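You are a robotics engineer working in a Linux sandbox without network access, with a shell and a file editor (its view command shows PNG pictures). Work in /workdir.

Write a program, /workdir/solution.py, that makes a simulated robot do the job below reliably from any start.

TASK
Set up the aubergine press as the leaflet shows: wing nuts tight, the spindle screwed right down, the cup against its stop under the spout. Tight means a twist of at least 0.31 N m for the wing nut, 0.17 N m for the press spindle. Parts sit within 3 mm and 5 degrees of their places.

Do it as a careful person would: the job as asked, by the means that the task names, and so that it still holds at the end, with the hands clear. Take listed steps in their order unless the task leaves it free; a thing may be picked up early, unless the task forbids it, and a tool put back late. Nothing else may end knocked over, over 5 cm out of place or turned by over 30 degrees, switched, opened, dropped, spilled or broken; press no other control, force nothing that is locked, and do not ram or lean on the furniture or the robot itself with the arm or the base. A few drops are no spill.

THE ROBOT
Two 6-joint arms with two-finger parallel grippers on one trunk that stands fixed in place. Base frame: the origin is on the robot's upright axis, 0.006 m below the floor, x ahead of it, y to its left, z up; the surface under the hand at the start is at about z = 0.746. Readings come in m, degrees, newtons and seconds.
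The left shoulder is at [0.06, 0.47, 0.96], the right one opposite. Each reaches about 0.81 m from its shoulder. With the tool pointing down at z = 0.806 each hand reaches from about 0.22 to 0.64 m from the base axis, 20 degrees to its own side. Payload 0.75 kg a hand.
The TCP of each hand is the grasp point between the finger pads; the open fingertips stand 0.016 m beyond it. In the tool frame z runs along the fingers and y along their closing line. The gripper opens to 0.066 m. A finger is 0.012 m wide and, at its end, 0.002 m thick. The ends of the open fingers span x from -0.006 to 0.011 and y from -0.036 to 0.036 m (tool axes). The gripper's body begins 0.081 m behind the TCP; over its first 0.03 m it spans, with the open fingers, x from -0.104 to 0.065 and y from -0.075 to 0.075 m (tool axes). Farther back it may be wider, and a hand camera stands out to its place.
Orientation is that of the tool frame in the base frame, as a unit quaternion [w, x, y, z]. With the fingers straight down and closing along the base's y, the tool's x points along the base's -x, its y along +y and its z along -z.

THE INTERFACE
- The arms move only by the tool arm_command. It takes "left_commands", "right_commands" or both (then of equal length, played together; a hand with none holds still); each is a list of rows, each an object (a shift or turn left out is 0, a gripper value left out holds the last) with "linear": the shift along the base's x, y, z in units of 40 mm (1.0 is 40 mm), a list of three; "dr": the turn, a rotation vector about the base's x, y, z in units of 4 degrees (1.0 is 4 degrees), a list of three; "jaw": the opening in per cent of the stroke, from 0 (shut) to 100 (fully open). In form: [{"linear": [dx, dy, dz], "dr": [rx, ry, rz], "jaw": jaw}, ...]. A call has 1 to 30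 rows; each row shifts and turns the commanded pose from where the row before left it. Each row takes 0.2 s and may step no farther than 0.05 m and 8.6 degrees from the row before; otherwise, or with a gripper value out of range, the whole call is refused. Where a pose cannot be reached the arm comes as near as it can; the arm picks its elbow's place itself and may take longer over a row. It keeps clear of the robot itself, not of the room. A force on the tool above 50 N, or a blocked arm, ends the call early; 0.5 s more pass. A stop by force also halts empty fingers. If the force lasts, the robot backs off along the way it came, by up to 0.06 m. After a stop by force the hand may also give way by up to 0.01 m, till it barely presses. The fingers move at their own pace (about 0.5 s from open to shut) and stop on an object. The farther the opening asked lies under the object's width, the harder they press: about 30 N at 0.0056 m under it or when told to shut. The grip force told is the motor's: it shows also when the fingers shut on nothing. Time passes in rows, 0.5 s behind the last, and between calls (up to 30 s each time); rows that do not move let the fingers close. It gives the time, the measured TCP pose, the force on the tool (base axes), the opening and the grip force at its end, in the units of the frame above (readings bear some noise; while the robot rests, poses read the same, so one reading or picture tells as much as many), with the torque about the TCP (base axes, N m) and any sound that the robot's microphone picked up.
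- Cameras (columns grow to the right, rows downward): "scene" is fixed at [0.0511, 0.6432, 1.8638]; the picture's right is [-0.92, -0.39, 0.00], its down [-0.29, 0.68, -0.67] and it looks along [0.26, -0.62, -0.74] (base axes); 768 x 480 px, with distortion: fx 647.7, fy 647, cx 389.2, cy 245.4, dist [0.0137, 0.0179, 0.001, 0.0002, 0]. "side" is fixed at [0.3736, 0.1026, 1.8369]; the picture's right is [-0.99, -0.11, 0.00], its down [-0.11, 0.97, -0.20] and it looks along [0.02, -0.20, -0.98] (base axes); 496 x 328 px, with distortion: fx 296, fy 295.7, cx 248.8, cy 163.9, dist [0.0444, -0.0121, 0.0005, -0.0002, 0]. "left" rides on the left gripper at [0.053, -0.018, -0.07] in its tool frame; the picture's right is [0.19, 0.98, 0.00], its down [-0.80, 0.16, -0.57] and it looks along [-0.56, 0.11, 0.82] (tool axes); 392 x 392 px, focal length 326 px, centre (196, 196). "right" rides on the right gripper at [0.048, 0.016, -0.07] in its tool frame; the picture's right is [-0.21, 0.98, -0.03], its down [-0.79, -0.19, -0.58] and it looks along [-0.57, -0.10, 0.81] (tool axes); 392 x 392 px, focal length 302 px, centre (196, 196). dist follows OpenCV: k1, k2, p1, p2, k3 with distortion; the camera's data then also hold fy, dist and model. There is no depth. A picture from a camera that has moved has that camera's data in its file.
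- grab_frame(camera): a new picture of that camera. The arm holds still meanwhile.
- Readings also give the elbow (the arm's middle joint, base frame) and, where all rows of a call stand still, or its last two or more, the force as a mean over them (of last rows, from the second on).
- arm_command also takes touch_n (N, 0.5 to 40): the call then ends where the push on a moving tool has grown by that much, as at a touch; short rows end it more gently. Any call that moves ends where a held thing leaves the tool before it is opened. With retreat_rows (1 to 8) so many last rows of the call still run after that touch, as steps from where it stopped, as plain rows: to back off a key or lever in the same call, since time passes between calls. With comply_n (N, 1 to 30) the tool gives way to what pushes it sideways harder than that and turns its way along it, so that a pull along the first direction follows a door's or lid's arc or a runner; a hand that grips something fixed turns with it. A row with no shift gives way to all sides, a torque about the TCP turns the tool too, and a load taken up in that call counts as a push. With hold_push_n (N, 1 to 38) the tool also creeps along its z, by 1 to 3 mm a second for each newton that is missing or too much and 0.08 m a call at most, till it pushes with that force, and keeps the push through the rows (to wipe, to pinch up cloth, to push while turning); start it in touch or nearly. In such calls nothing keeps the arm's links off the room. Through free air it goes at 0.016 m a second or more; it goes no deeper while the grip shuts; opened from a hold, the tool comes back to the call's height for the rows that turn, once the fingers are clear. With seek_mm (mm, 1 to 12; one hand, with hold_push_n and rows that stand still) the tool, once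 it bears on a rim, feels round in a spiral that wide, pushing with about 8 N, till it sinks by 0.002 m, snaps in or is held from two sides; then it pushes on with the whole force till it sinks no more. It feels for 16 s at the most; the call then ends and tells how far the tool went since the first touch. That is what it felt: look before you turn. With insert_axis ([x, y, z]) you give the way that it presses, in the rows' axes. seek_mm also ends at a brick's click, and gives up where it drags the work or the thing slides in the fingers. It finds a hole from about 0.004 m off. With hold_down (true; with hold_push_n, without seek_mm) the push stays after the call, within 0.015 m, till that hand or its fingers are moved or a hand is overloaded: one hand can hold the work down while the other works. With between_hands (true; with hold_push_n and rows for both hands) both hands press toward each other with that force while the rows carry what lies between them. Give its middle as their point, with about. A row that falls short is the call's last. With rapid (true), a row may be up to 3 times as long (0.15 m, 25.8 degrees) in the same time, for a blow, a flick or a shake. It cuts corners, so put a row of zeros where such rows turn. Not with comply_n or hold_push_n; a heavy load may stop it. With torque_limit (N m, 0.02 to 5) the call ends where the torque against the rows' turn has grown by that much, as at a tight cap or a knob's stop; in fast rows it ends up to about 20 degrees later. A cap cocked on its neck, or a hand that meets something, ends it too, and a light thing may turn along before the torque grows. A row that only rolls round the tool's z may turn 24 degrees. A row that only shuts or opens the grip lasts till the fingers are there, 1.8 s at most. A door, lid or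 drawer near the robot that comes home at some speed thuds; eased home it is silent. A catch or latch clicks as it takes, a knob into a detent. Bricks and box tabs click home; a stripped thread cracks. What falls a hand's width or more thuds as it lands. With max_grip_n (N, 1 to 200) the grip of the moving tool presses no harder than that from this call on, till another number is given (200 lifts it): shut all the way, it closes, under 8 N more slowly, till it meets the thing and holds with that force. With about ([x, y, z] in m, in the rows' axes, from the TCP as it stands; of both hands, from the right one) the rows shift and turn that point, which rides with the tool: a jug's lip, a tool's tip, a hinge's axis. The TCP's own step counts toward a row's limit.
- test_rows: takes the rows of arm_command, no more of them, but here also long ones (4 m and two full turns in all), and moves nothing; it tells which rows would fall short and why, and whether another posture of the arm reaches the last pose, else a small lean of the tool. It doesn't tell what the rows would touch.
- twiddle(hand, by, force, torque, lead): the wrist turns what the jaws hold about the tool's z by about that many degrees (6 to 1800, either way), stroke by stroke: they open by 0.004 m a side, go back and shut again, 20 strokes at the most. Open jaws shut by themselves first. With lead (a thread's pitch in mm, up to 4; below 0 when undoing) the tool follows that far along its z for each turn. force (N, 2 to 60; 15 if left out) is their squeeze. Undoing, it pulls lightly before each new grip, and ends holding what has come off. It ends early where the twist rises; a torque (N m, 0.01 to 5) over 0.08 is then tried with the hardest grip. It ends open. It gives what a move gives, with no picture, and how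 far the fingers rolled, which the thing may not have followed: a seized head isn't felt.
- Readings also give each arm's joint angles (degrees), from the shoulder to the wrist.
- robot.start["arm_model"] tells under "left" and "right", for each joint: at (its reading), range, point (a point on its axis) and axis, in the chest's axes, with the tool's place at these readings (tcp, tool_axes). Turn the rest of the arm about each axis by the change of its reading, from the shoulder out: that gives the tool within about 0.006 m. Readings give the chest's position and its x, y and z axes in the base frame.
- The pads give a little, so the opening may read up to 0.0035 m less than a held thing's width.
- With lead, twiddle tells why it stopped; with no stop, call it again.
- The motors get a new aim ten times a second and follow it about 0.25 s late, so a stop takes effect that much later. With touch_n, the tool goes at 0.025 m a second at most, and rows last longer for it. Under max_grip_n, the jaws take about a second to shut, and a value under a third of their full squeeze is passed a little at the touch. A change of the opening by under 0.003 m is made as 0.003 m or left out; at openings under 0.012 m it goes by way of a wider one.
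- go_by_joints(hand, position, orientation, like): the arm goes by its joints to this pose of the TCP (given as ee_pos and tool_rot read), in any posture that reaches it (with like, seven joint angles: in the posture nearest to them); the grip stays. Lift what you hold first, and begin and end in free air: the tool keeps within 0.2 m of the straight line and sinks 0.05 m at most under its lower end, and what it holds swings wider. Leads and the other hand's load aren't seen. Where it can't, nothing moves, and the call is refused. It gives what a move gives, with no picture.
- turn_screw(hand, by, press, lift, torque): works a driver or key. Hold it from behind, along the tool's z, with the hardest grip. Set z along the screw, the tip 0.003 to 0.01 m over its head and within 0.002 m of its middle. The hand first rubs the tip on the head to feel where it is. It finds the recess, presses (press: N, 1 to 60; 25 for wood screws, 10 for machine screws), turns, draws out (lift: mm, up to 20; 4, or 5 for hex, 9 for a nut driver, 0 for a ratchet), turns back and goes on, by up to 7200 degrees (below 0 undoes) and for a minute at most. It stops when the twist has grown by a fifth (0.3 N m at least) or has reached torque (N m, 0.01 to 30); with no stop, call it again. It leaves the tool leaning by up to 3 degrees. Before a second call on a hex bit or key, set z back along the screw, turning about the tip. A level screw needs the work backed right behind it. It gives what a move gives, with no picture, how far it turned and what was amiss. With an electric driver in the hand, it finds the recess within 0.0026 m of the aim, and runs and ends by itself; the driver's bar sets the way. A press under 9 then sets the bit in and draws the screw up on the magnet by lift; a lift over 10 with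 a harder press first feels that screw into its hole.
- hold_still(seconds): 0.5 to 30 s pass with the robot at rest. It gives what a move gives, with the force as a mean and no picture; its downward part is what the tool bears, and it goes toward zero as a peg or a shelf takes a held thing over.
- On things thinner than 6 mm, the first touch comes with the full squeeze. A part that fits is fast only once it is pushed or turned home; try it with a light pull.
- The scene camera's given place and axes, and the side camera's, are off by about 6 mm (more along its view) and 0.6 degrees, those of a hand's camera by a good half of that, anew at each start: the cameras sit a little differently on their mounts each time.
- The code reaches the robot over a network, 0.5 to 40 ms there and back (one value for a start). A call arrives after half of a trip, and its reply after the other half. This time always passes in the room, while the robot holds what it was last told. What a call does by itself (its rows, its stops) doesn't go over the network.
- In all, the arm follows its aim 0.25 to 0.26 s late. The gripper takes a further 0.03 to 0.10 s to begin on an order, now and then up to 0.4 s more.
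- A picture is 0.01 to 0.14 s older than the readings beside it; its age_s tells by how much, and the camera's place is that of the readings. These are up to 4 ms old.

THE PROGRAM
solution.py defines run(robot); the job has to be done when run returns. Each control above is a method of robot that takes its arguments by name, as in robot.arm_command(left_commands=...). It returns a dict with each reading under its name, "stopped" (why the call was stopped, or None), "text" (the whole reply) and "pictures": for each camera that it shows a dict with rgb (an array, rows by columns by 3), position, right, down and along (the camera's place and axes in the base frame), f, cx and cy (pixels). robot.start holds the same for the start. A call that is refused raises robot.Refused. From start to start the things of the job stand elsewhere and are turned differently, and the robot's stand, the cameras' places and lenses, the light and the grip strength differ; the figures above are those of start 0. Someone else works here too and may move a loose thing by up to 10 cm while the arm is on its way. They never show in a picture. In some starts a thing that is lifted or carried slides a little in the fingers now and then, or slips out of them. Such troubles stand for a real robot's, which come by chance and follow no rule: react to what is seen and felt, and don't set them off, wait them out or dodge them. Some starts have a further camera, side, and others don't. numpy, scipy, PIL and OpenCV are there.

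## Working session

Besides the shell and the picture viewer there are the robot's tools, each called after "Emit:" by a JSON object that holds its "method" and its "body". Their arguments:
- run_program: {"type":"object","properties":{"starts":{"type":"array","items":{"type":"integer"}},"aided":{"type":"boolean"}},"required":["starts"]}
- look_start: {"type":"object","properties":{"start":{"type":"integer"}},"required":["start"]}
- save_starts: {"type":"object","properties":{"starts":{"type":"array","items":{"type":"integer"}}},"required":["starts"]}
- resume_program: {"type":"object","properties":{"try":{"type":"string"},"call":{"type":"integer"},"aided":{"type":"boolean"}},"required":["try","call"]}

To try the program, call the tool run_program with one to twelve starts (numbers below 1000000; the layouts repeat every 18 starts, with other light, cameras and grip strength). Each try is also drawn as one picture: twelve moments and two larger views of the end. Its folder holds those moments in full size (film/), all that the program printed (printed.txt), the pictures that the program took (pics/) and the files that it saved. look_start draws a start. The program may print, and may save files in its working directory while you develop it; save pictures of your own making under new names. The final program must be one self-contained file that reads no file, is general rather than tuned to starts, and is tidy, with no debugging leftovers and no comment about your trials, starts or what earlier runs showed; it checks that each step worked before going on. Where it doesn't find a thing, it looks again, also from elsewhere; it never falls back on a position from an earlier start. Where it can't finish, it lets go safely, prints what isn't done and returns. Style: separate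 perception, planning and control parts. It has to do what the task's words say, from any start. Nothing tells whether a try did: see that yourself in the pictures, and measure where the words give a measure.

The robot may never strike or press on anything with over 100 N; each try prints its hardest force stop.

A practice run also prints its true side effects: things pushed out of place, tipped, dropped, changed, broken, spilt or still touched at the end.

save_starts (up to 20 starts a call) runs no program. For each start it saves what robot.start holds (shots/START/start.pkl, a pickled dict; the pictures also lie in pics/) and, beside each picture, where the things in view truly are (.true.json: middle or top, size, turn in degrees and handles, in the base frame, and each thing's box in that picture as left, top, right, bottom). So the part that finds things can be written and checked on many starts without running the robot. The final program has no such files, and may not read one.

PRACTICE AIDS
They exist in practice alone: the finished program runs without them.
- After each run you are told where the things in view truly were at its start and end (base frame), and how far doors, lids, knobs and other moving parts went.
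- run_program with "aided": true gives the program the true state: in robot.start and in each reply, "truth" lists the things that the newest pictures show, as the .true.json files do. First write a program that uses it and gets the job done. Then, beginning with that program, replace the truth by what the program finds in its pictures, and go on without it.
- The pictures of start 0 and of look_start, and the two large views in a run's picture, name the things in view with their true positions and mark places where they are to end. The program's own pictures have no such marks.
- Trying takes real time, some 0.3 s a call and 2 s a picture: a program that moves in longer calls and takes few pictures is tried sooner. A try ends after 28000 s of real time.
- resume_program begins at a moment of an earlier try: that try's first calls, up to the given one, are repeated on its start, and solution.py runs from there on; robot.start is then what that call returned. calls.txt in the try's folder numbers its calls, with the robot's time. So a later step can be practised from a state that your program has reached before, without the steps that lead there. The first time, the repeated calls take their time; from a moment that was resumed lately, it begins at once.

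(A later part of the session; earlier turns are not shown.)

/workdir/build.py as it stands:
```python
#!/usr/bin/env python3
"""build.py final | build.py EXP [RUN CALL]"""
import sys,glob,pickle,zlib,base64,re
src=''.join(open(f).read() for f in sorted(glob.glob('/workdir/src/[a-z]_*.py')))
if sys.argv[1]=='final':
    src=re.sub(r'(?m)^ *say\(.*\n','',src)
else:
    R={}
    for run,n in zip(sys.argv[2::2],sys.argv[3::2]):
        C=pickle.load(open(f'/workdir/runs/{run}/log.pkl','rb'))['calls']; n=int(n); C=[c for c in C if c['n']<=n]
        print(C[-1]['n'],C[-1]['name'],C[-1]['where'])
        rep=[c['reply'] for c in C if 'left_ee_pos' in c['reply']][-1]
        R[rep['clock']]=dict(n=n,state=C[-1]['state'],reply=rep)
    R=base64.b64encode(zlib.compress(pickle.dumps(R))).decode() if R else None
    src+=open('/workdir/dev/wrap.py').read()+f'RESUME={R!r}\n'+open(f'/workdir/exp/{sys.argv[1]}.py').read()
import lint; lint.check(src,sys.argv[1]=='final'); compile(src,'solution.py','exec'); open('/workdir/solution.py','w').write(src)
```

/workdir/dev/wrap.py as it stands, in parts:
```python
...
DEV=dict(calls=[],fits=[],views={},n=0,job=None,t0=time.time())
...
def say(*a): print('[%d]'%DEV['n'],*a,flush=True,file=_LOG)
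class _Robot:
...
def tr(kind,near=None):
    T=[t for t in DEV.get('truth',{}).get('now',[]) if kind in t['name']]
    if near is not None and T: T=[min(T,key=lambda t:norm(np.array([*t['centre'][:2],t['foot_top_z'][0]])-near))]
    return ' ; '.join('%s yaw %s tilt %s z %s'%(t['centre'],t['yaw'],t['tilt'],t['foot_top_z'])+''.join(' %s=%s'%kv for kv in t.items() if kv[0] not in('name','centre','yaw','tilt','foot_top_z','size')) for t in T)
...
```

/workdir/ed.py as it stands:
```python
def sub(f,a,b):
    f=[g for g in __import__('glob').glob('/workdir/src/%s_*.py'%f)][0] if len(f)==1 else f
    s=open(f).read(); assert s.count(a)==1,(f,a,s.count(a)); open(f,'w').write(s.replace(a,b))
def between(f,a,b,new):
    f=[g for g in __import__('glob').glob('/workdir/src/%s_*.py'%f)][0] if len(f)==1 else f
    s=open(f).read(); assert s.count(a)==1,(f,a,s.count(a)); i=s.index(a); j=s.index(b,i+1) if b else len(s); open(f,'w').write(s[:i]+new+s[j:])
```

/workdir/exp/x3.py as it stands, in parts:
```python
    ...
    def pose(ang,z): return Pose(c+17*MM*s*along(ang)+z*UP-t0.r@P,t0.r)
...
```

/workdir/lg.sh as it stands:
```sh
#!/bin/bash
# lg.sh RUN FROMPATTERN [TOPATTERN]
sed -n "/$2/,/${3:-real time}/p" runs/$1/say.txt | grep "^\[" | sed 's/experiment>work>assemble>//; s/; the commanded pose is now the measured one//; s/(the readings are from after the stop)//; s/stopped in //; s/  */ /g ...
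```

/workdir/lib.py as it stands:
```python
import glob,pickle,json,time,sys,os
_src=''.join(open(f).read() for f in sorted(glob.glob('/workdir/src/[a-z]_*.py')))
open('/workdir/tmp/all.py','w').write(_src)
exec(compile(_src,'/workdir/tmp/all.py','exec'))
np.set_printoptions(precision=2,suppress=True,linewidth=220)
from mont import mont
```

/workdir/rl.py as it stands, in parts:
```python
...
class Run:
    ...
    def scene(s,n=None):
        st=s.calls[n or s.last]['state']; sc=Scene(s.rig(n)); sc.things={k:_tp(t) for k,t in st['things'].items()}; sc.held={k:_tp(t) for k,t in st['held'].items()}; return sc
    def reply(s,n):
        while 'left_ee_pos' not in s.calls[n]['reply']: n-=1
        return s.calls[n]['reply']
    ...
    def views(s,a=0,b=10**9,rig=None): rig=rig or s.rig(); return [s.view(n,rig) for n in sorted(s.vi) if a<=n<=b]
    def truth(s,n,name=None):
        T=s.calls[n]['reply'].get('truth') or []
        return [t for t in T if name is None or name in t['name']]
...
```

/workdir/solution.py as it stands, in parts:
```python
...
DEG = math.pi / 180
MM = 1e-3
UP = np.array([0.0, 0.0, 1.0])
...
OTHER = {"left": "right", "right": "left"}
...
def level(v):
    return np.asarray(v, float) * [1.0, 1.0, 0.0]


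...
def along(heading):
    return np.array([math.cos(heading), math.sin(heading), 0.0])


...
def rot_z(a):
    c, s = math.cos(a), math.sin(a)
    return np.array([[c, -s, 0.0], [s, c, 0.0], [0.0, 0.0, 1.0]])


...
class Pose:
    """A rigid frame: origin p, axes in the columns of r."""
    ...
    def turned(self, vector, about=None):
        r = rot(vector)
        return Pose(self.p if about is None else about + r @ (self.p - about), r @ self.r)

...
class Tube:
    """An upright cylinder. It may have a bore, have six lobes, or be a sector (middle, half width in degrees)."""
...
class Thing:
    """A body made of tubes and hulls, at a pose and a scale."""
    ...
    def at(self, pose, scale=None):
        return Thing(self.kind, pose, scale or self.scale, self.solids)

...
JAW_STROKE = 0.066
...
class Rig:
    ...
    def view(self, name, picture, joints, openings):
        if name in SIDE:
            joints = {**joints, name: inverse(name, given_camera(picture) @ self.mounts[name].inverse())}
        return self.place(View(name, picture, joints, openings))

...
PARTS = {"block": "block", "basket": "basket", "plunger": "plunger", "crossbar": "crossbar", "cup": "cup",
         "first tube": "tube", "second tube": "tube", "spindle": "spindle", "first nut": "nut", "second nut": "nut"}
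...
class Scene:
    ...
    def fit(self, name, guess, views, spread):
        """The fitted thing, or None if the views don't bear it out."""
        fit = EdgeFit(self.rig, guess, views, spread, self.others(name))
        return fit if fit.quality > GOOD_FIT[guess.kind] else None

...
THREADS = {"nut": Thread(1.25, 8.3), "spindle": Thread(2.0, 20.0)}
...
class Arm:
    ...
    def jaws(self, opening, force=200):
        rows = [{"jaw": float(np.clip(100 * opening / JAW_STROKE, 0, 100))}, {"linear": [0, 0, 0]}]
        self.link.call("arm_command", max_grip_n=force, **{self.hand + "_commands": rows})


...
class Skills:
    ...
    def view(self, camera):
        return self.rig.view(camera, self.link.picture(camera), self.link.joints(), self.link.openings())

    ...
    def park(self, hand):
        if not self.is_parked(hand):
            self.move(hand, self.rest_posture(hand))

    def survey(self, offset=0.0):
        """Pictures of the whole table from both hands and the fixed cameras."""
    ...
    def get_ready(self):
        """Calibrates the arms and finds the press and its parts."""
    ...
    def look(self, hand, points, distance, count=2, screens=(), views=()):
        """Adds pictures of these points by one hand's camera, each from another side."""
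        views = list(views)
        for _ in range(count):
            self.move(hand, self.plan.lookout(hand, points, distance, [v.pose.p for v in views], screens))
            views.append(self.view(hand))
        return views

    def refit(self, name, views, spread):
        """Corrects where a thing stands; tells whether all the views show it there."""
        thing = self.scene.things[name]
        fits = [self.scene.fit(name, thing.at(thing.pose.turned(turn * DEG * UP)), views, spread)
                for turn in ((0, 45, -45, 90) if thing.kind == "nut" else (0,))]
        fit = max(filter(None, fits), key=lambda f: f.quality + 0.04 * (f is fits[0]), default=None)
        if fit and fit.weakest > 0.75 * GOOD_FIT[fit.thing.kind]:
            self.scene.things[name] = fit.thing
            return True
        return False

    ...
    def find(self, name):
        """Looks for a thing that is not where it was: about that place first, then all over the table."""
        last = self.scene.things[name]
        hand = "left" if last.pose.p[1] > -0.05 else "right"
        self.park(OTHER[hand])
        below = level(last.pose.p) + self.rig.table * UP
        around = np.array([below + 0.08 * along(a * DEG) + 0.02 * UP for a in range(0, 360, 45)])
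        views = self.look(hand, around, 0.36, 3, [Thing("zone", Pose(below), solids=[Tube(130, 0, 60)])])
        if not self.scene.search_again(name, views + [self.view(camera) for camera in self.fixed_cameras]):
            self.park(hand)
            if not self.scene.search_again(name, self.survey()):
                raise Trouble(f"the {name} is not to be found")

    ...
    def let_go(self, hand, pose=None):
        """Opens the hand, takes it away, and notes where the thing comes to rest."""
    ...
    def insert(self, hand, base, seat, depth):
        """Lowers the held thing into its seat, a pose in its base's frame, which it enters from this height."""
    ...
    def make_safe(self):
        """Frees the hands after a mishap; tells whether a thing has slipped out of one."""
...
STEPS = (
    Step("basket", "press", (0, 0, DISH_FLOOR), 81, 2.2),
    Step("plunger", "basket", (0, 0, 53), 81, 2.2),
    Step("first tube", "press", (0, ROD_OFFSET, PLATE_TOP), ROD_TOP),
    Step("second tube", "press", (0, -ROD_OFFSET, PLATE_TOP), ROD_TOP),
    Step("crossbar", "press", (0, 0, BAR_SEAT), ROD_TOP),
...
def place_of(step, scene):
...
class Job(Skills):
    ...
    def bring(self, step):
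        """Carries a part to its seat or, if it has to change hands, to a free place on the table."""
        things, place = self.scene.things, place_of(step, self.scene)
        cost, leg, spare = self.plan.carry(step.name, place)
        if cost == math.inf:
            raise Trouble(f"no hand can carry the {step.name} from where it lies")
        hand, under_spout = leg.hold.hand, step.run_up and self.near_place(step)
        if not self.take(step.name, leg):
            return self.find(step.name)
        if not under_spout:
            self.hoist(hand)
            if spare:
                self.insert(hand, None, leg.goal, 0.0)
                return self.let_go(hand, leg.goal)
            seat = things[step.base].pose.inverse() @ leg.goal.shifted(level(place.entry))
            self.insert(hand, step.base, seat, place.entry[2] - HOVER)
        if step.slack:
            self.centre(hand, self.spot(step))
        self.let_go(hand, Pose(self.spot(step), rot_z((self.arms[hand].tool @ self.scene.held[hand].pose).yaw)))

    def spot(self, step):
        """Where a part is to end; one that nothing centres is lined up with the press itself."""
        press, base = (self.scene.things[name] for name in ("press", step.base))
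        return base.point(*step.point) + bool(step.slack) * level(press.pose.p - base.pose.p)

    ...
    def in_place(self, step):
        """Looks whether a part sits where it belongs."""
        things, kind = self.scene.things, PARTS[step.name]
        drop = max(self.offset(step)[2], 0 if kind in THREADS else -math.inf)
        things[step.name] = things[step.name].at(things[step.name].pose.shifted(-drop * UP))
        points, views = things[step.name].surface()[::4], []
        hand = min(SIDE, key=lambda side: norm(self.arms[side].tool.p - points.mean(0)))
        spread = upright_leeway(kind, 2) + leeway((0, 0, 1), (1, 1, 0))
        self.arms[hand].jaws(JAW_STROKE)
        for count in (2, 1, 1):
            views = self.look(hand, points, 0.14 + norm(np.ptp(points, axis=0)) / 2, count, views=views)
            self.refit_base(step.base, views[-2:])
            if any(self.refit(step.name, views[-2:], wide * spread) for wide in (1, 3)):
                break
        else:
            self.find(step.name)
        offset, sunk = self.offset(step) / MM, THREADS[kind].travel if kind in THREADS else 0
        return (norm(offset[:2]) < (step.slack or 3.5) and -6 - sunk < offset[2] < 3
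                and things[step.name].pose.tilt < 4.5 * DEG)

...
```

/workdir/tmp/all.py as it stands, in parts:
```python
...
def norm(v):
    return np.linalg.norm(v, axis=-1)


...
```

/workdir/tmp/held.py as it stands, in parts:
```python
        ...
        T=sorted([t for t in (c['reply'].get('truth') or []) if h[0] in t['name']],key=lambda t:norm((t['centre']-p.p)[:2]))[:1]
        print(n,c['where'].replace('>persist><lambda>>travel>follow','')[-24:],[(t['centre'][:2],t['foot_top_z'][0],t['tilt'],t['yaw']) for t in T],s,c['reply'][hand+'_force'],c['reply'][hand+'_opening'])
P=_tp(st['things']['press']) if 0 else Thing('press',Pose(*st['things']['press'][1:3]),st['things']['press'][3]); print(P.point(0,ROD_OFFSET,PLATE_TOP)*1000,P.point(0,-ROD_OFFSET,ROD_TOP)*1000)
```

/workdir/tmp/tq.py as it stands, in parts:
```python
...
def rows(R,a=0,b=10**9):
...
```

View /workdir/tmp/a.png

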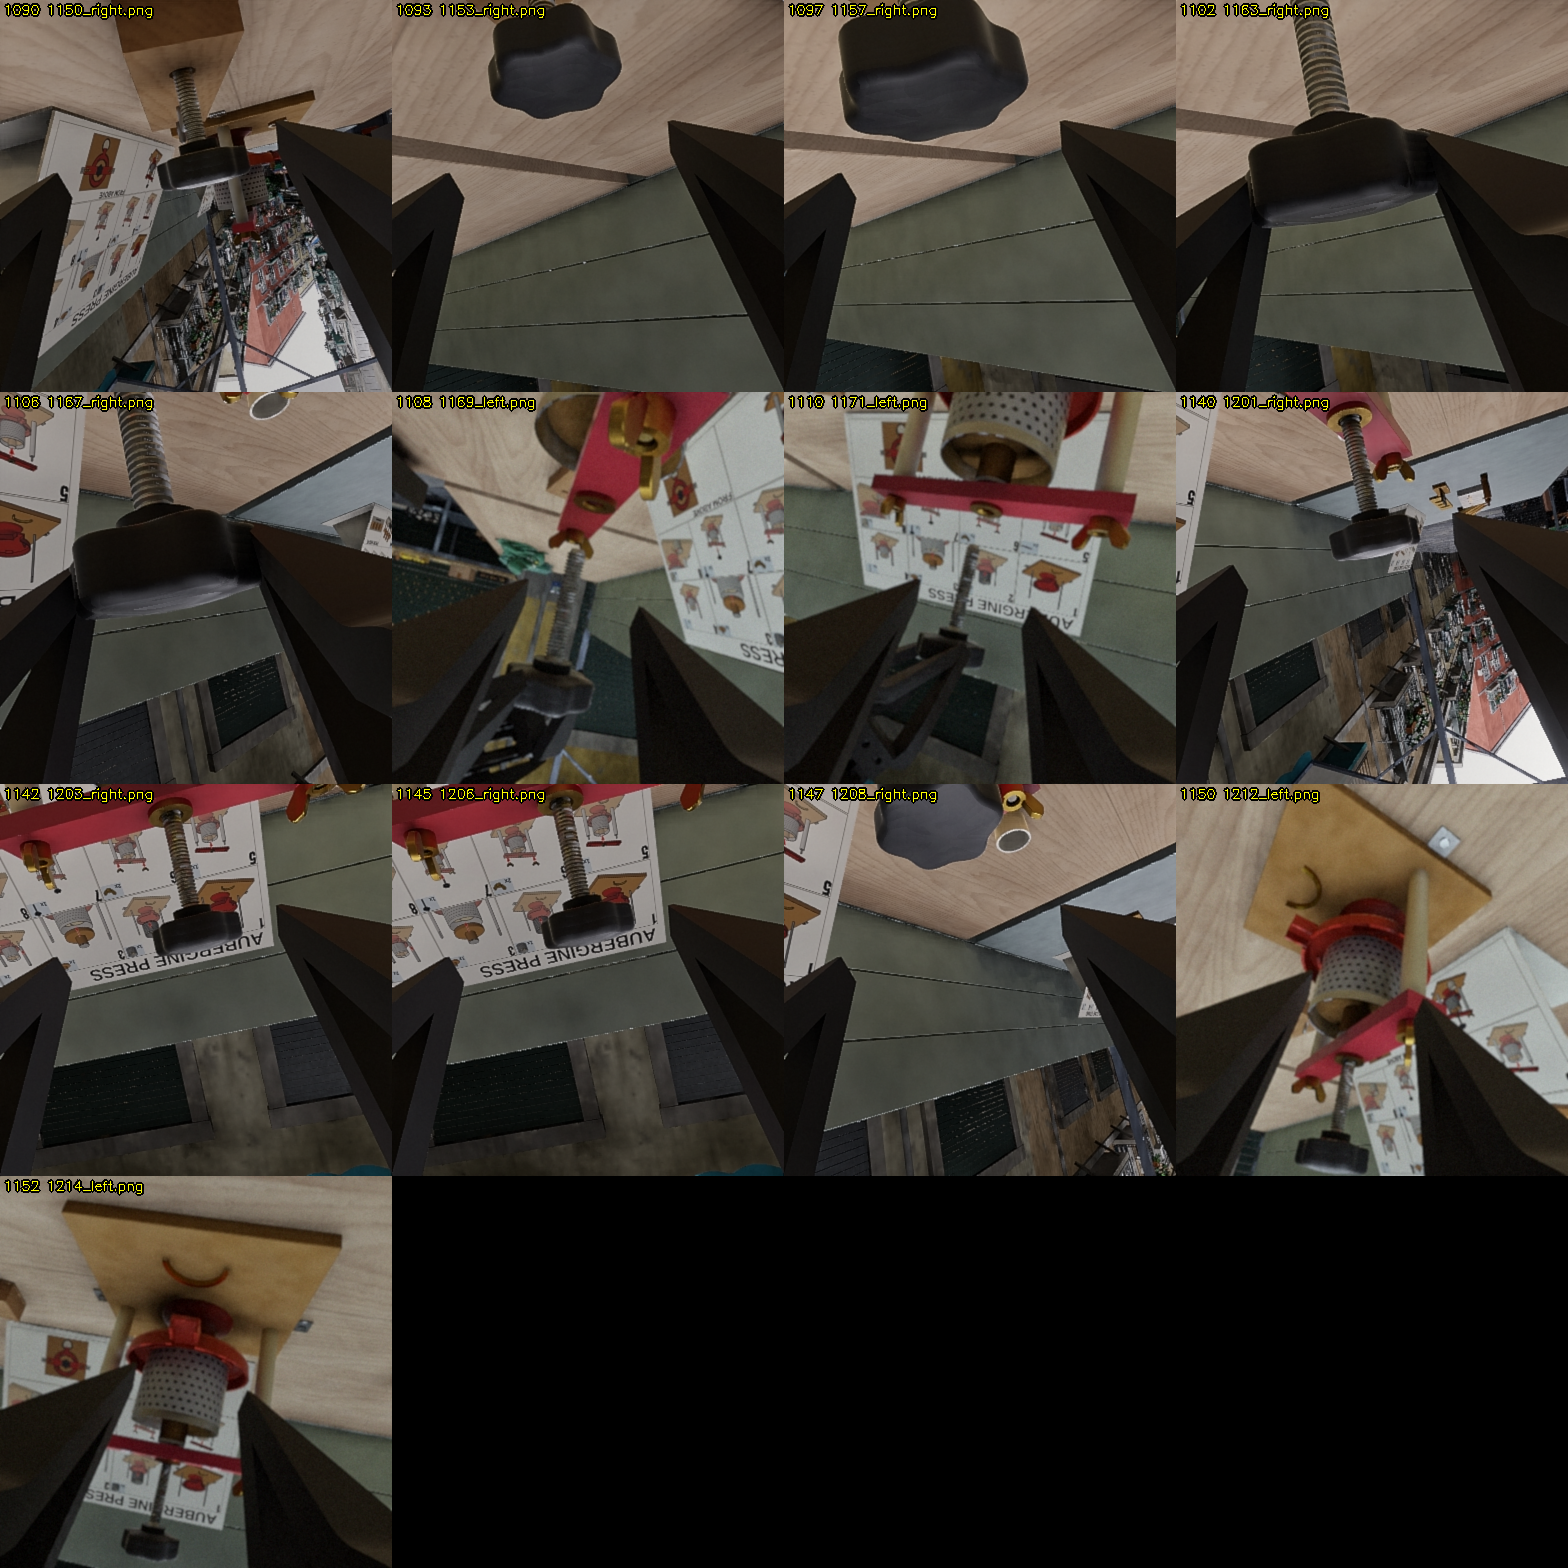

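View /workdir/tmp/b.png

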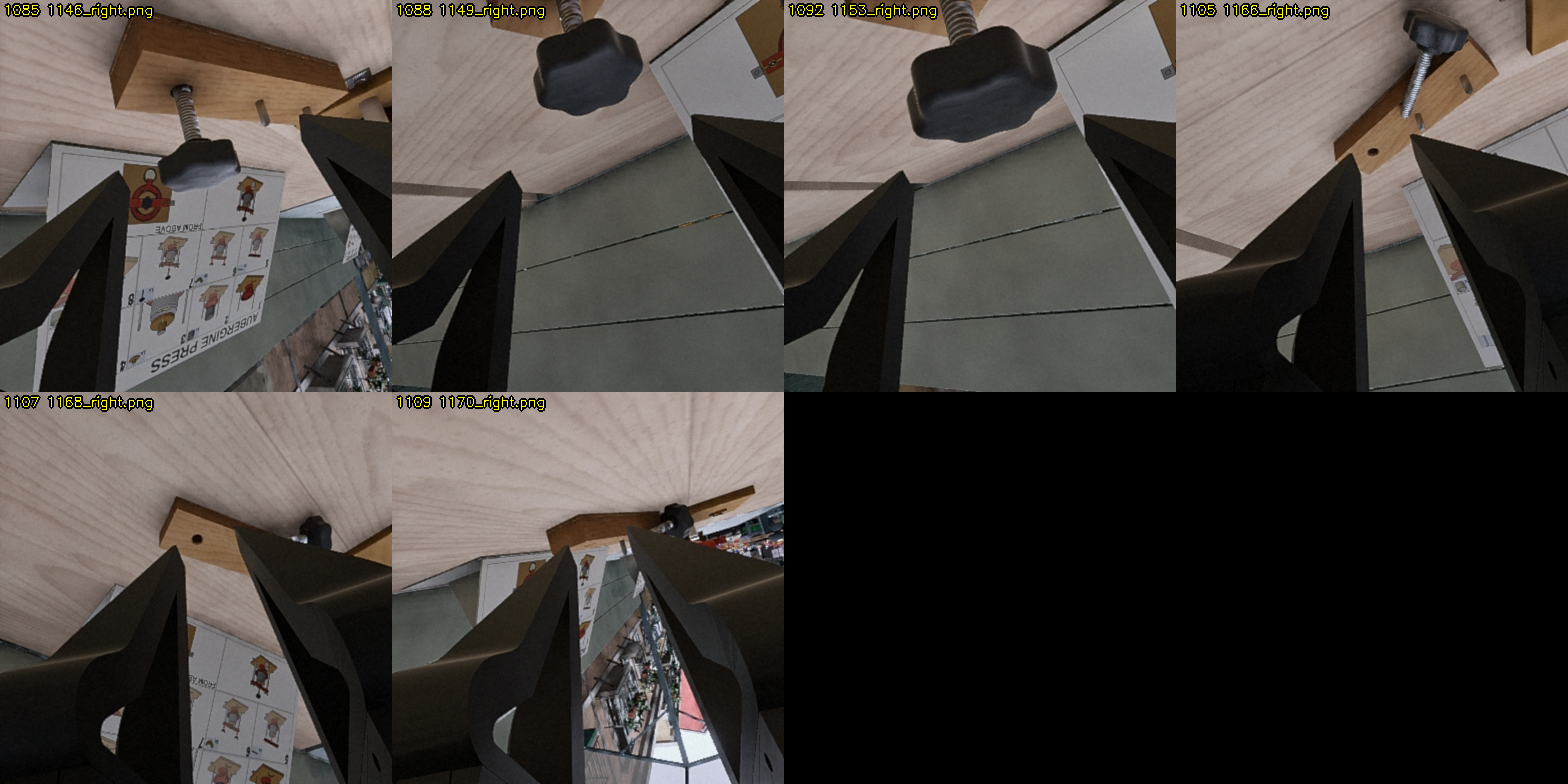

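```bash
cd /workdir && for d in runs/029* runs/030* runs/032*; do echo -n "$(basename $d): "; sed -n '/===== spindle/,/stroke/p' $d/say.txt | grep "left -\|left [0-9]\|engage\|CHECK" | sed 's/yaw.*//; s/\[0\.[0-9]*, .*//' | tr '\n' ' ' | sed 's/  */ /g'; echo; done; ./lg.sh 032_start68 "===== spindle" stroke | cut -c1-170 | head -40
```

```text
029_start18: [1107] left -7.5 [1109] engage -60 risen 9.2 [1133] left -7.7 [1135] engage -65 risen 8.6 [1160] left -8.1 [1162] engage -65 risen 6.7 [1186] left -8.0 [1188] engage -65 risen 9.1 [1257] left -8.8 [1259] engage -60 risen 0.3 [1270] CHECK spindle [-0.26 -0.46 -8.99] tilt 0.4 
029_start19: [1126] left -10.7 [1128] engage -30 risen 0.2 [1139] CHECK spindle [ -0.04 -0.51 -10.62] tilt 0.2 
029_start20: [1087] left -10.1 [1089] engage -30 risen 0.5 [1100] CHECK spindle [ -0.05 -0.27 -11.05] tilt 0.6 
029_start23: [1130] left -8.9 [1132] engage -40 risen -0.0 [1143] CHECK spindle [-0.14 -0.54 -9.29] tilt 0.3 
029_start25: [1104] left -7.5 [1106] engage -40 risen 9.2 [1132] left -7.5 [1134] engage -40 risen 9.0 [1159] left -7.6 [1161] engage -40 risen 6.7 [1188] left -8.2 [1190] engage -45 risen 0.1 [1201] CHECK spindle [-0.26 -0.25 -8.41] tilt 0.2 
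029_start26: [1253] left -7.9 [1255] engage -40 risen 7.6 [1279] left -8.8 [1281] engage -45 risen 0.3 [1292] CHECK spindle [-0.15 0.25 -8.87] tilt 0.3 
029_start34: [1012] left -8.1 [1014] engage -40 risen 0.2 [1025] CHECK spindle [ 0.43 -0.04 -8.24] tilt 0.6 
029_start35: [1109] left -10.0 [1111] engage -40 risen 0.3 [1122] CHECK spindle [ -0.46 -0.03 -10.1 ] tilt 0.5 
030_start39: [1116] left -7.2 [1119] engage -50 risen 0.4 [1130] CHECK spindle [-0.35 -0.71 -8.26] tilt 0.3 
030_start40: [1183] left -10.3 [1186] engage -40 risen 0.2 [1197] CHECK spindle [ -0.26 -0.43 -11.17] tilt 0.3 
030_start45: [1150] left -8.1 [1153] engage -50 risen 0.2 [1164] CHECK spindle [-0.47 -0.07 -9.91] tilt 0.4 
030_start47: [1259] left -7.7 [1262] engage -40 risen 0.1 [1273] CHECK spindle [ -0.6 -0.55 -10.05] tilt 0.7 
030_start48: [1151] left -9.2 [1154] engage -40 risen 0.3 [1165] CHECK spindle [-0.14 -0.08 -9.53] tilt 0.1 
030_start49: [1107] left -8.5 [1110] engage -45 risen 0.2 [1121] CHECK spindle [ -0.01 -0.49 -10.62] tilt 0.5 
030_start50: [1156] left -9.4 [1159] engage -45 risen 0.3 [1170] CHECK spindle [ 0.32 0.22 -11.02] tilt 0.3 
030_start51: [1199] left -10.0 [1202] engage -40 risen 0.2 [1213] CHECK spindle [ 0.03 0.2 -11.27] tilt 0.5 
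032_start54: [1216] left -8.9 [1219] engage -65 risen -0.0 [1231] CHECK spindle [-0.25 -0.17 -8.19] tilt 0.4 
032_start55: [1076] left -10.5 [1079] engage -25 risen 0.1 [1090] CHECK spindle [ 0.6 -0.58 -10.53] tilt 0.4 
032_start58: [1118] left -11.2 [1121] engage -40 risen 0.1 [1132] CHECK spindle [ -0.06 -0.21 -11.49] tilt 0.5 
032_start60: [1181] left -8.1 [1184] engage -35 risen 0.4 [1195] CHECK spindle [-0.32 -0.17 -9.04] tilt 0.3 
032_start64: [1107] left -10.5 [1110] engage -30 risen 0.2 [1121] CHECK spindle [ 0. 0.05 -8.47] tilt 0.8 
032_start65: [1242] left -9.3 [1245] engage -35 risen -0.1 [1256] CHECK spindle [ 0.28 -0.47 -9.67] tilt 0.2 
032_start68: [1032] left -9.9 [1035] engage -45 risen 0.2 [1046] CHECK spindle [ -0.45 -0.07 -10.69] tilt 0.3 
032_start71: [1104] left -9.8 [1107] engage -40 risen 0.5 [1118] CHECK spindle [-0.31 -0.37 -9.83] tilt 0.3 
[994] ===== spindle clock 1590
[994] LEG spindle right 0.57 lean 46 cant 0 ((0, 0, 87), 30)
[998] fit#327 spindle [998] q0.69 n82 d [-0.38 -0.84 0.86] [ 0. -0. -0.24]
[1001] fit#328 spindle [998, 1001] q0.70 n125 d [-0.11 0.47 -0.17] [-0. -0. 0.72]
[1005] fit#329 spindle [1005] q0.52 n44 d [-0.16 0.2 -0.25] [-0. -0. 1.05]
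[1008] opening 45.8 for 47.6
[1009] load 1.1 [0.513, -0.43, 0.833] yaw 139.0 tilt 0 z [0.787, 0.879]
[1010] fit#330 spindle right [1010] q0.70 n61 d [ 0.31 -0.43 -0.8 ] [-0.09 0.49 0.38]
[1020] fit#331 press [1014, 1016, 1018] q0.65 n32 d [-0.36 0.7 -0.12] [-0. 0. -0.09]
[1020] fit#332 crossbar [1014, 1016, 1018] q0.88 n345 d [-0.15 0.28 0.16] [-0. 0. 0.04]
[1020] fit#333 spindle right [1014, 1016, 1018] q0.68 n202 d [-0.51 -0.23 0.66] [-0.37 -0.24 -0.25]
[1032] left -9.9 [0.554, -0.032, 0.952] yaw -135.0 tilt 3 z [0.904, 0.999]
[1033] righted from 1.7 to 0.4 [0.554, -0.033, 0.952] yaw -136.0 tilt 2 z [0.906, 0.999]
[1035] engage -45 risen 0.2 [0.553, -0.033, 0.95] yaw 179.0 tilt 0 z [0.904, 0.996] 0.0458
[1046] fit#334 press [1044, 1046] q0.00 n0 d [0. 0. 0.] [0. 0. 0.]
[1046] fit#335 crossbar [1044, 1046] q0.84 n178 d [ 0.07 -0.1 -0.19] [-0. 0. 0.01]
[1046] fit#336 spindle [1044, 1046] q0.46 n188 d [-0.18 -0. 4.62] [ 0.33 0.5 -2.12]
[1046] fit#337 spindle [1044, 1046] q0.72 n154 d [ -0.39 -0.16 -10.87] [0.14 0.32 0.07]
[1046] CHECK spindle [ -0.45 -0.07 -10.69] tilt 0.3 [0.553, -0.033, 0.95] yaw 179.0 tilt 0 z [0.904, 0.996]
[1046] STANCE right [45. 41.42] 41
[1049] fit#338 spindle [1049] q0.70 n87 d [-1.02 -0.1 0.08] [-0. -0. -2.46]
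[1051] fit#339 spindle [1049, 1051] q0.72 n132 d [ 0.88 0.03 -0.17] [-0. 0. 2.16]
[1055] fit#340 spindle [1055] q0.51 n44 d [ 0.05 -0.14 -0.09] [ 0. 0. -1.78]
[1060] opening 46.3 for 47.6
[1061] wrench head 43.0 F [23.0, 17.9, 1.5] T [0.01, 0.44, 0.08] roll -0.16 open 46.3 ] yaw 162.0 tilt 0 z [0.904, 0.996]
[1062] wrench head 27.0 F [-14.8, -17.4, 0.5] T [0.37, -0.19, 0.11] roll -0.09 open 46.3 ] yaw 147.0 tilt 0 z [0.904, 0.996]
[1063] wrench head 11.5 F [-14.3, -17.1, 0.3] T [0.2, -0.17, 0.16] roll -0.00 open 46.3 ] yaw 131.0 tilt 0 z [0.904, 0.996]
[1063] stroke -48 [555.21 -33.07 904.52] 41 [0.553, -0.033, 0.95] yaw 131.0 tilt 0 z [0.904, 0.996]
```

```bash
cd /workdir && cat > tmp/slips.py <<'E'
from rl import *
for d in sorted(os.listdir('runs')):
    f=f'runs/{d}/say.txt'
    if not os.path.exists(f) or 'left the tool' not in open(f).read(): continue
    try: R=Run(d)
    except Exception as e: print(d,'x'); continue
    for n,c in R.calls.items():
        if 'left the tool' in (c['reply'].get('stopped') or ''):
            held=c['state']['held']
            if not held: continue
            hand,h=list(held.items())[0]
            g=n
            while 'grasp' not in R.calls[g]['where']: g-=1
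            p0=np.array(R.calls[g]['reply'][hand+'_ee_pos']); p1=np.array(c['reply'][hand+'_ee_pos'])
            def T(k):
                t=[t for t in R.truth(k,h[0])] if k in R.calls else []
                t=sorted(t,key=lambda t:norm((t['centre']-p1)[:2]))[:1]
                return [(x['centre'],x['tilt']) for x in t]
            print(d,n,h[0],c['where'].replace('>persist><lambda>>travel>follow','')[-22:],'t %.1f'%(c['reply']['clock']-R.calls[g]['reply']['clock']),np.round((p1-p0)*1000),T(g),T(n+4))
E
./py tmp/slips.py
```

```text
014_start0 599 nut ft>slide>travel>follow t 2.5 [ 2. -0. 28.] [([0.498, 0.164, 0.758], 0)] [([0.493, 0.166, 0.758], 0)]
014_start0 706 nut ge>slide>travel>follow t 55.4 [ 219. -198.  201.] [([0.55, -0.08, 0.946], 0)] [([0.515, -0.259, 0.954], 0)]
014_start16 225 tube ft>slide>travel>follow t 2.8 [-1.  0. 44.] [([0.581, -0.369, 0.847], 0)] [([0.581, -0.369, 0.847], 0)]
014_start6 347 crossbar ert>move>travel>follow t 6.9 [ 33.  58. 117.] [([0.428, -0.278, 0.746], 0)] [([0.444, -0.26, 0.746], 0)]
022_start22 1816 cup mble>bring>insert>move t 7.9 [-26.   9.  85.] [([0.72, 0.218, 0.762], 0)] [([0.715, 0.205, 0.762], 0)]
022_start28 72 basket >bring>take>lift>slide t 3.3 [-0.  1. 34.] [([0.449, 0.198, 0.775], 0)] [([0.454, 0.194, 0.775], 0)]
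029_start19 389 crossbar mble>bring>insert>move t 7.1 [ 70.   6. 143.] [([0.306, 0.04, 0.758], 0)] [([0.353, 0.036, 0.758], 0)]
029_start19 419 crossbar bring>hoist>lift>slide t 3.3 [-1.  1. 32.] [([0.353, 0.036, 0.758], 0)] [([0.35, 0.038, 0.758], 0)]
029_start25 382 crossbar mble>bring>insert>move t 5.7 [26. 33. 86.] [([0.404, -0.312, 0.752], 0)] [([0.418, -0.303, 0.751], 0)]
030_start40 267 plunger bring>hoist>lift>slide t 2.4 [-2.  1. 28.] [([0.674, 0.119, 0.766], 0)] [([0.672, 0.121, 0.765], 0)]
030_start45 1096 spindle bring>hoist>lift>slide t 2.8 [-0.  0. 50.] [([0.526, -0.45, 0.798], 0)] [([0.526, -0.454, 0.798], 6)]
030_start49 181 plunger mble>bring>insert>move t 4.5 [-2.  3. 54.] [([0.551, -0.034, 0.891], 0)] [([0.552, -0.031, 0.891], 0)]
030_start51 279 tube bring>hoist>lift>slide t 2.7 [-0. -0. 43.] [([0.287, 0.038, 0.811], 0)] [([0.288, 0.043, 0.811], 0)]
032_start60 324 crossbar bring>hoist>lift>slide t 3.0 [-1. -1. 33.] [([0.428, -0.278, 0.746], 0)] [([0.426, -0.28, 0.746], 0)]
032_start68 710 nut mble>bring>insert>move t 5.9 [ -26. -104.   45.] [([0.374, 0.243, 0.743], 0)] [([0.362, 0.157, 0.743], 0)]
```

```bash
cd /workdir && cp solution.py final_v31.py && cat > tmp/e.py <<'E'
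import sys; sys.path.insert(0,'/workdir')
from ed import *
sub('h','''    def refit(self, name, views, spread):
        """Corrects where a thing stands; tells whether all the views show it there."""
        thing = self.scene.things[name]
        fits = [self.scene.fit(name, thing.at(thing.pose.turned(turn * DEG * UP)), views, spread)
                for turn in ((0, 45, -45, 90) if thing.kind == "nut" else (0,))]
''','''    def refit(self, name, views, *spreads):
        """Corrects where a thing stands; tells whether all the views show it there."""
        thing = self.scene.things[name]
        fits = [self.scene.fit(name, thing.at(thing.pose.turned(turn * DEG * UP)), views, spread)
                for spread in spreads for turn in ((0, 45, -45, 90) if thing.kind == "nut" else (0,))]
''')
sub('i','''            if any(self.refit(step.name, views[-2:], wide * spread) for wide in (1, 3)):
''','''            if self.refit(step.name, views[-2:], spread, 3 * spread):
''')
sub('i','''        self.let_go(hand, Pose(self.spot(step), rot_z((self.arms[hand].tool @ self.scene.held[hand].pose).yaw)))
''','''        held, spot = self.arms[hand].tool @ self.scene.held[hand].pose, self.spot(step)
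        sunk = max(spot[2] - held.p[2], 0.0) * (PARTS[step.name] in THREADS)
        self.let_go(hand, Pose(spot - sunk * UP, rot_z(held.yaw)))
''')
sub('h','''        self.park(OTHER[hand])
        below = level''','''        self.park(OTHER[hand])
        self.arms[hand].jaws(JAW_STROKE)
        below = level''')
E
python3 tmp/e.py && cat > exp/_drop.py <<'E'
_ga=_Robot.__getattr__
DROP=dict(todo={},rnd=None)
def _ga2(s,name):
    f=_ga(s,name)
    if name!='arm_command': return f
    def g(**k):
        j=DEV['job']; st=[x.name for x in traceback.extract_stack()]
        for hand in list(j.scene.held):
            nm=j.origins[hand][0]; key=hand+'_commands'
            if DROP['todo'].get(nm) and key in k and 'insert' in st and 'move' in st:
                DROP['todo'][nm]-=1
                i=min(int(DROP['rnd'].integers(*DROP.get('rows',(2,11)))),len(k[key])-3); rows=[dict(r) for r in k[key][:i+3]]; rows[i]['jaw']=100.0
                r=f(**{**k,key:rows}); say('DROPPED',nm,'row',i)
                return {**r,'stopped':'the held thing left the tool'}
        return f(**k)
    return g
_Robot.__getattr__=_ga2
E
cat exp/_drop.py > exp/drop1.py && cat >> exp/drop1.py <<'E'
def experiment(j):
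    DROP['rnd']=np.random.default_rng(int(j.link.reply['pictures']['scene']['rgb'].sum()))
    j.get_ready(); T=j.scene.things
    T['real bar']=T['crossbar']
    for step in (STEPS[2],STEPS[3],STEPS[7]):
        if step.name=='spindle':
            T['crossbar']=T['crossbar'].at(place_of(STEPS[4],j.scene).poses[0])
        DROP['todo'][step.name]=1
        for _ in range(3):
            try: j.bring(step)
            except Trouble as e: say('MISHAP',e); break
        j.make_safe(); T['crossbar']=T['real bar']
        last=T[step.name]; hand='left' if last.pose.p[1]>-0.05 else 'right'
        j.park(OTHER[hand]); j.arms[hand].jaws(JAW_STROKE)
        below=level(last.pose.p)+j.rig.table*UP
        around=np.array([below+0.08*along(a*DEG)+0.02*UP for a in range(0,360,45)])
        V=j.look(hand,around,0.36,3,[Thing("zone",Pose(below),solids=[Tube(130,0,60)])])
        j.park(hand); W=j.survey()
        say('DATA',step.name,[v.n for v in V],[v.n for v in W],last.pose.p/MM)
        j.view('scene'); say('TRUE',tr(PARTS[step.name]))
        T[step.name]=last.at(Pose([2,2,0]))
E
python3 build.py drop1
```

```text
ATTR? {'detectAndCompute', 'pt', '_replace'}
```

Emit:
{"method": "run_program", "body": {"starts": [0,1,2,3,4,5,6,7], "aided": true}}

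```text
start 0: the program ran to its end; ended at 696 s after 354 calls; force stops 0; side effects: none; picture: runs/034_start0/film.png
truly, at the start (base frame, m): press basket middle [0.42, 0.106, 0.787], turned -104.0 degrees; wooden plunger middle [0.544, 0.041, 0.769], turned -104.0 degrees; spacer tube middle [0.493, -0.374, 0.858], turned -11.0 degrees; spacer tube middle [0.516, -0.437, 0.858], turned 5.0 degrees; crossbar middle [0.285, -0.41, 0.756], turned -109.0 degrees; drip cup middle [0.663, 0.167, 0.767], turned -133.0 degrees; wing nut middle [0.497, 0.165, 0.758], turned -104.0 degrees; wing nut middle [0.646, 0.079, 0.758], turned -132.0 degrees; press spindle middle [0.585, -0.49, 0.8], turned -133.0 degrees
truly, at the end (base frame, m): press basket middle [0.42, 0.106, 0.787], turned -104.0 degrees; wooden plunger middle [0.544, 0.041, 0.769], turned -104.0 degrees; spacer tube middle [0.444, -0.336, 0.776], turned 69.0 degrees; spacer tube middle [0.515, -0.437, 0.858], turned 4.0 degrees; crossbar middle [0.285, -0.41, 0.756], turned -109.0 degrees; drip cup middle [0.663, 0.167, 0.767], turned -133.0 degrees; wing nut middle [0.497, 0.165, 0.758], turned -104.0 degrees; wing nut middle [0.646, 0.079, 0.758], turned -132.0 degrees; press spindle middle [0.543, -0.375, 0.763], turned -177.0 degrees; peg block middle [0.542, -0.447, 0.774], turned -45.0 degrees

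start 1: the program ran to its end; ended at 626 s after 318 calls; force stops 0; side effects: none; picture: runs/034_start1/film.png
truly, at the start (base frame, m): press basket middle [0.434, 0.27, 0.787], turned -88.0 degrees; wooden plunger middle [0.599, 0.257, 0.771], turned -132.0 degrees; spacer tube middle [0.595, -0.256, 0.854], turned -71.0 degrees; spacer tube middle [0.608, -0.285, 0.854], turned -45.0 degrees; crossbar middle [0.411, -0.335, 0.758], turned -99.0 degrees; drip cup middle [0.698, 0.388, 0.768], turned -85.0 degrees; wing nut middle [0.534, 0.389, 0.76], turned -93.0 degrees; wing nut middle [0.414, 0.369, 0.76], turned -86.0 degrees; press spindle middle [0.558, -0.359, 0.799], turned -144.0 degrees
truly, at the end (base frame, m): press basket middle [0.434, 0.27, 0.787], turned -88.0 degrees; wooden plunger middle [0.599, 0.257, 0.771], turned -132.0 degrees; spacer tube middle [0.496, -0.171, 0.758], turned -113.0 degrees; spacer tube middle [0.549, -0.147, 0.758], turned 52.0 degrees; crossbar middle [0.411, -0.335, 0.758], turned -99.0 degrees; drip cup middle [0.698, 0.388, 0.768], turned -85.0 degrees; wing nut middle [0.534, 0.389, 0.76], turned -93.0 degrees; wing nut middle [0.414, 0.369, 0.76], turned -86.0 degrees; press spindle middle [0.348, -0.503, 0.765], turned 71.0 degrees

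start 2: the program ran to its end; ended at 646 s after 321 calls; force stops 0; side effects: none; picture: runs/034_start2/film.png
truly, at the start (base frame, m): press basket middle [0.447, 0.251, 0.782], turned -106.0 degrees; wooden plunger middle [0.553, 0.268, 0.765], turned -73.0 degrees; spacer tube middle [0.591, -0.214, 0.853], turned 52.0 degrees; spacer tube middle [0.579, -0.283, 0.853], turned -96.0 degrees; crossbar middle [0.357, -0.278, 0.751], turned -111.0 degrees; drip cup middle [0.67, 0.247, 0.762], turned -57.0 degrees; wing nut middle [0.428, 0.354, 0.753], turned -96.0 degrees; wing nut middle [0.528, 0.385, 0.753], turned -51.0 degrees; press spindle middle [0.569, -0.331, 0.795], turned -172.0 degrees
truly, at the end (base frame, m): press basket middle [0.447, 0.251, 0.782], turned -106.0 degrees; wooden plunger middle [0.553, 0.268, 0.765], turned -73.0 degrees; spacer tube middle [0.454, -0.212, 0.759], turned 82.0 degrees; spacer tube middle [0.541, -0.159, 0.776], turned -169.0 degrees; crossbar middle [0.324, -0.26, 0.751], turned -133.0 degrees; drip cup middle [0.67, 0.247, 0.762], turned -57.0 degrees; wing nut middle [0.428, 0.354, 0.753], turned -96.0 degrees; wing nut middle [0.528, 0.385, 0.753], turned -51.0 degrees; press spindle middle [0.251, -0.39, 0.758], turned 83.0 degrees

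start 3: the program ran to its end; ended at 722 s after 368 calls; force stops 0; side effects: none; picture: runs/034_start3/film.png
truly, at the start (base frame, m): press basket middle [0.425, 0.126, 0.773], turned -99.0 degrees; wooden plunger middle [0.556, 0.109, 0.756], turned -90.0 degrees; spacer tube middle [0.541, -0.276, 0.844], turned 108.0 degrees; spacer tube middle [0.549, -0.353, 0.844], turned 123.0 degrees; crossbar middle [0.331, -0.251, 0.742], turned -83.0 degrees; drip cup middle [0.682, 0.294, 0.753], turned -100.0 degrees; wing nut middle [0.59, 0.233, 0.744], turned -103.0 degrees; wing nut middle [0.476, 0.308, 0.744], turned -123.0 degrees; press spindle middle [0.558, -0.405, 0.786], turned 75.0 degrees
truly, at the end (base frame, m): press basket middle [0.425, 0.126, 0.773], turned -99.0 degrees; wooden plunger middle [0.556, 0.109, 0.756], turned -90.0 degrees; spacer tube middle [0.54, -0.276, 0.844], turned 108.0 degrees; spacer tube middle [0.547, -0.354, 0.844], turned 115.0 degrees; crossbar middle [0.331, -0.251, 0.742], turned -83.0 degrees; drip cup middle [0.682, 0.294, 0.753], turned -100.0 degrees; wing nut middle [0.59, 0.233, 0.744], turned -103.0 degrees; wing nut middle [0.476, 0.308, 0.744], turned -123.0 degrees; press spindle middle [0.558, -0.405, 0.786], turned 75.0 degrees

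start 4: the program ran to its end; ended at 633 s after 317 calls; force stops 0; side effects: press spacer was dropped, not set down; picture: runs/034_start4/film.png
truly, at the start (base frame, m): press basket middle [0.452, 0.128, 0.782], turned -129.0 degrees; wooden plunger middle [0.673, 0.119, 0.765], turned -112.0 degrees; spacer tube middle [0.623, -0.339, 0.852], turned 167.0 degrees; spacer tube middle [0.606, -0.385, 0.852], turned 152.0 degrees; crossbar middle [0.416, -0.405, 0.751], turned -81.0 degrees; drip cup middle [0.72, 0.218, 0.762], turned -99.0 degrees; wing nut middle [0.48, 0.241, 0.753], turned -101.0 degrees; wing nut middle [0.574, 0.221, 0.753], turned -95.0 degrees; press spindle middle [0.604, -0.487, 0.795], turned -155.0 degrees
truly, at the end (base frame, m): press basket middle [0.452, 0.128, 0.782], turned -129.0 degrees; wooden plunger middle [0.673, 0.119, 0.765], turned -112.0 degrees; spacer tube middle [0.62, -0.267, 0.82], turned 177.0 degrees; spacer tube middle [0.575, -0.289, 0.82], turned 161.0 degrees; crossbar middle [0.416, -0.405, 0.751], turned -81.0 degrees; drip cup middle [0.72, 0.218, 0.762], turned -99.0 degrees; wing nut middle [0.48, 0.241, 0.753], turned -101.0 degrees; wing nut middle [0.574, 0.221, 0.753], turned -95.0 degrees; press spindle middle [0.605, -0.489, 0.795], turned -144.0 degrees

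start 5: the program ran to its end; ended at 635 s after 318 calls; force stops 0; side effects: press spacer was dropped, not set down; picture: runs/034_start5/film.png
truly, at the start (base frame, m): press basket middle [0.474, 0.186, 0.787], turned -65.0 degrees; wooden plunger middle [0.655, 0.185, 0.77], turned -62.0 degrees; spacer tube middle [0.572, -0.28, 0.858], turned -155.0 degrees; spacer tube middle [0.544, -0.331, 0.858], turned 28.0 degrees; crossbar middle [0.336, -0.294, 0.756], turned -81.0 degrees; drip cup middle [0.71, 0.32, 0.767], turned -113.0 degrees; wing nut middle [0.601, 0.371, 0.758], turned -87.0 degrees; wing nut middle [0.527, 0.32, 0.758], turned -106.0 degrees; press spindle middle [0.541, -0.409, 0.8], turned -80.0 degrees; peg block middle [0.561, -0.352, 0.774], turned -110.0 degrees
truly, at the end (base frame, m): press basket middle [0.474, 0.186, 0.787], turned -65.0 degrees; wooden plunger middle [0.655, 0.185, 0.77], turned -62.0 degrees; spacer tube middle [0.552, -0.219, 0.826], turned -147.0 degrees; spacer tube middle [0.43, -0.295, 0.756], turned 70.0 degrees; crossbar middle [0.336, -0.294, 0.756], turned -80.0 degrees; drip cup middle [0.71, 0.32, 0.767], turned -113.0 degrees; wing nut middle [0.601, 0.371, 0.758], turned -87.0 degrees; wing nut middle [0.527, 0.32, 0.758], turned -106.0 degrees; press spindle middle [0.399, -0.537, 0.763], turned 3.0 degrees

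start 6: the program ran to its end; ended at 626 s after 316 calls; force stops 0; side effects: press spacer was dropped, not set down; picture: runs/034_start6/film.png
truly, at the start (base frame, m): press basket middle [0.398, 0.177, 0.777], turned -146.0 degrees; wooden plunger middle [0.671, 0.168, 0.76], turned -79.0 degrees; spacer tube middle [0.596, -0.232, 0.848], turned 1.0 degrees; spacer tube middle [0.639, -0.277, 0.848], turned -175.0 degrees; crossbar middle [0.428, -0.278, 0.746], turned -69.0 degrees; drip cup middle [0.582, 0.397, 0.757], turned -83.0 degrees; wing nut middle [0.556, 0.262, 0.748], turned -59.0 degrees; wing nut middle [0.456, 0.291, 0.748], turned -136.0 degrees; press spindle middle [0.641, -0.373, 0.79], turned 40.0 degrees; peg block middle [0.629, -0.313, 0.764], turned -78.0 degrees
truly, at the end (base frame, m): press basket middle [0.398, 0.177, 0.777], turned -146.0 degrees; wooden plunger middle [0.671, 0.168, 0.76], turned -79.0 degrees; spacer tube middle [0.708, -0.134, 0.746], turned 107.0 degrees; spacer tube middle [0.746, -0.247, 0.746], turned 71.0 degrees; crossbar middle [0.428, -0.278, 0.746], turned -69.0 degrees; drip cup middle [0.582, 0.397, 0.757], turned -83.0 degrees; wing nut middle [0.556, 0.262, 0.748], turned -59.0 degrees; wing nut middle [0.456, 0.291, 0.748], turned -136.0 degrees; press spindle middle [0.642, -0.374, 0.79], turned 67.0 degrees

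start 7: the program ran to its end; ended at 634 s after 320 calls; force stops 0; side effects: press screw was dropped, not set down; picture: runs/034_start7/film.png
truly, at the start (base frame, m): press basket middle [0.477, 0.168, 0.78], turned -95.0 degrees; wooden plunger middle [0.692, 0.196, 0.764], turned -136.0 degrees; spacer tube middle [0.604, -0.284, 0.845], turned -152.0 degrees; spacer tube middle [0.584, -0.33, 0.845], turned -114.0 degrees; crossbar middle [0.404, -0.312, 0.751], turned -105.0 degrees; drip cup middle [0.591, 0.082, 0.762], turned -86.0 degrees; wing nut middle [0.467, 0.257, 0.754], turned -140.0 degrees; wing nut middle [0.616, 0.209, 0.754], turned -113.0 degrees; press spindle middle [0.563, -0.411, 0.792], turned 61.0 degrees; peg block middle [0.584, -0.36, 0.768], turned -112.0 degrees
truly, at the end (base frame, m): press basket middle [0.477, 0.168, 0.78], turned -95.0 degrees; wooden plunger middle [0.692, 0.196, 0.764], turned -136.0 degrees; spacer tube middle [0.597, -0.202, 0.83], turned -161.0 degrees; spacer tube middle [0.525, -0.272, 0.752], turned -155.0 degrees; crossbar middle [0.404, -0.312, 0.751], turned -105.0 degrees; drip cup middle [0.591, 0.082, 0.762], turned -86.0 degrees; wing nut middle [0.467, 0.257, 0.754], turned -140.0 degrees; wing nut middle [0.616, 0.209, 0.754], turned -113.0 degrees; press spindle middle [0.56, -0.41, 0.792], turned 56.0 degrees
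```

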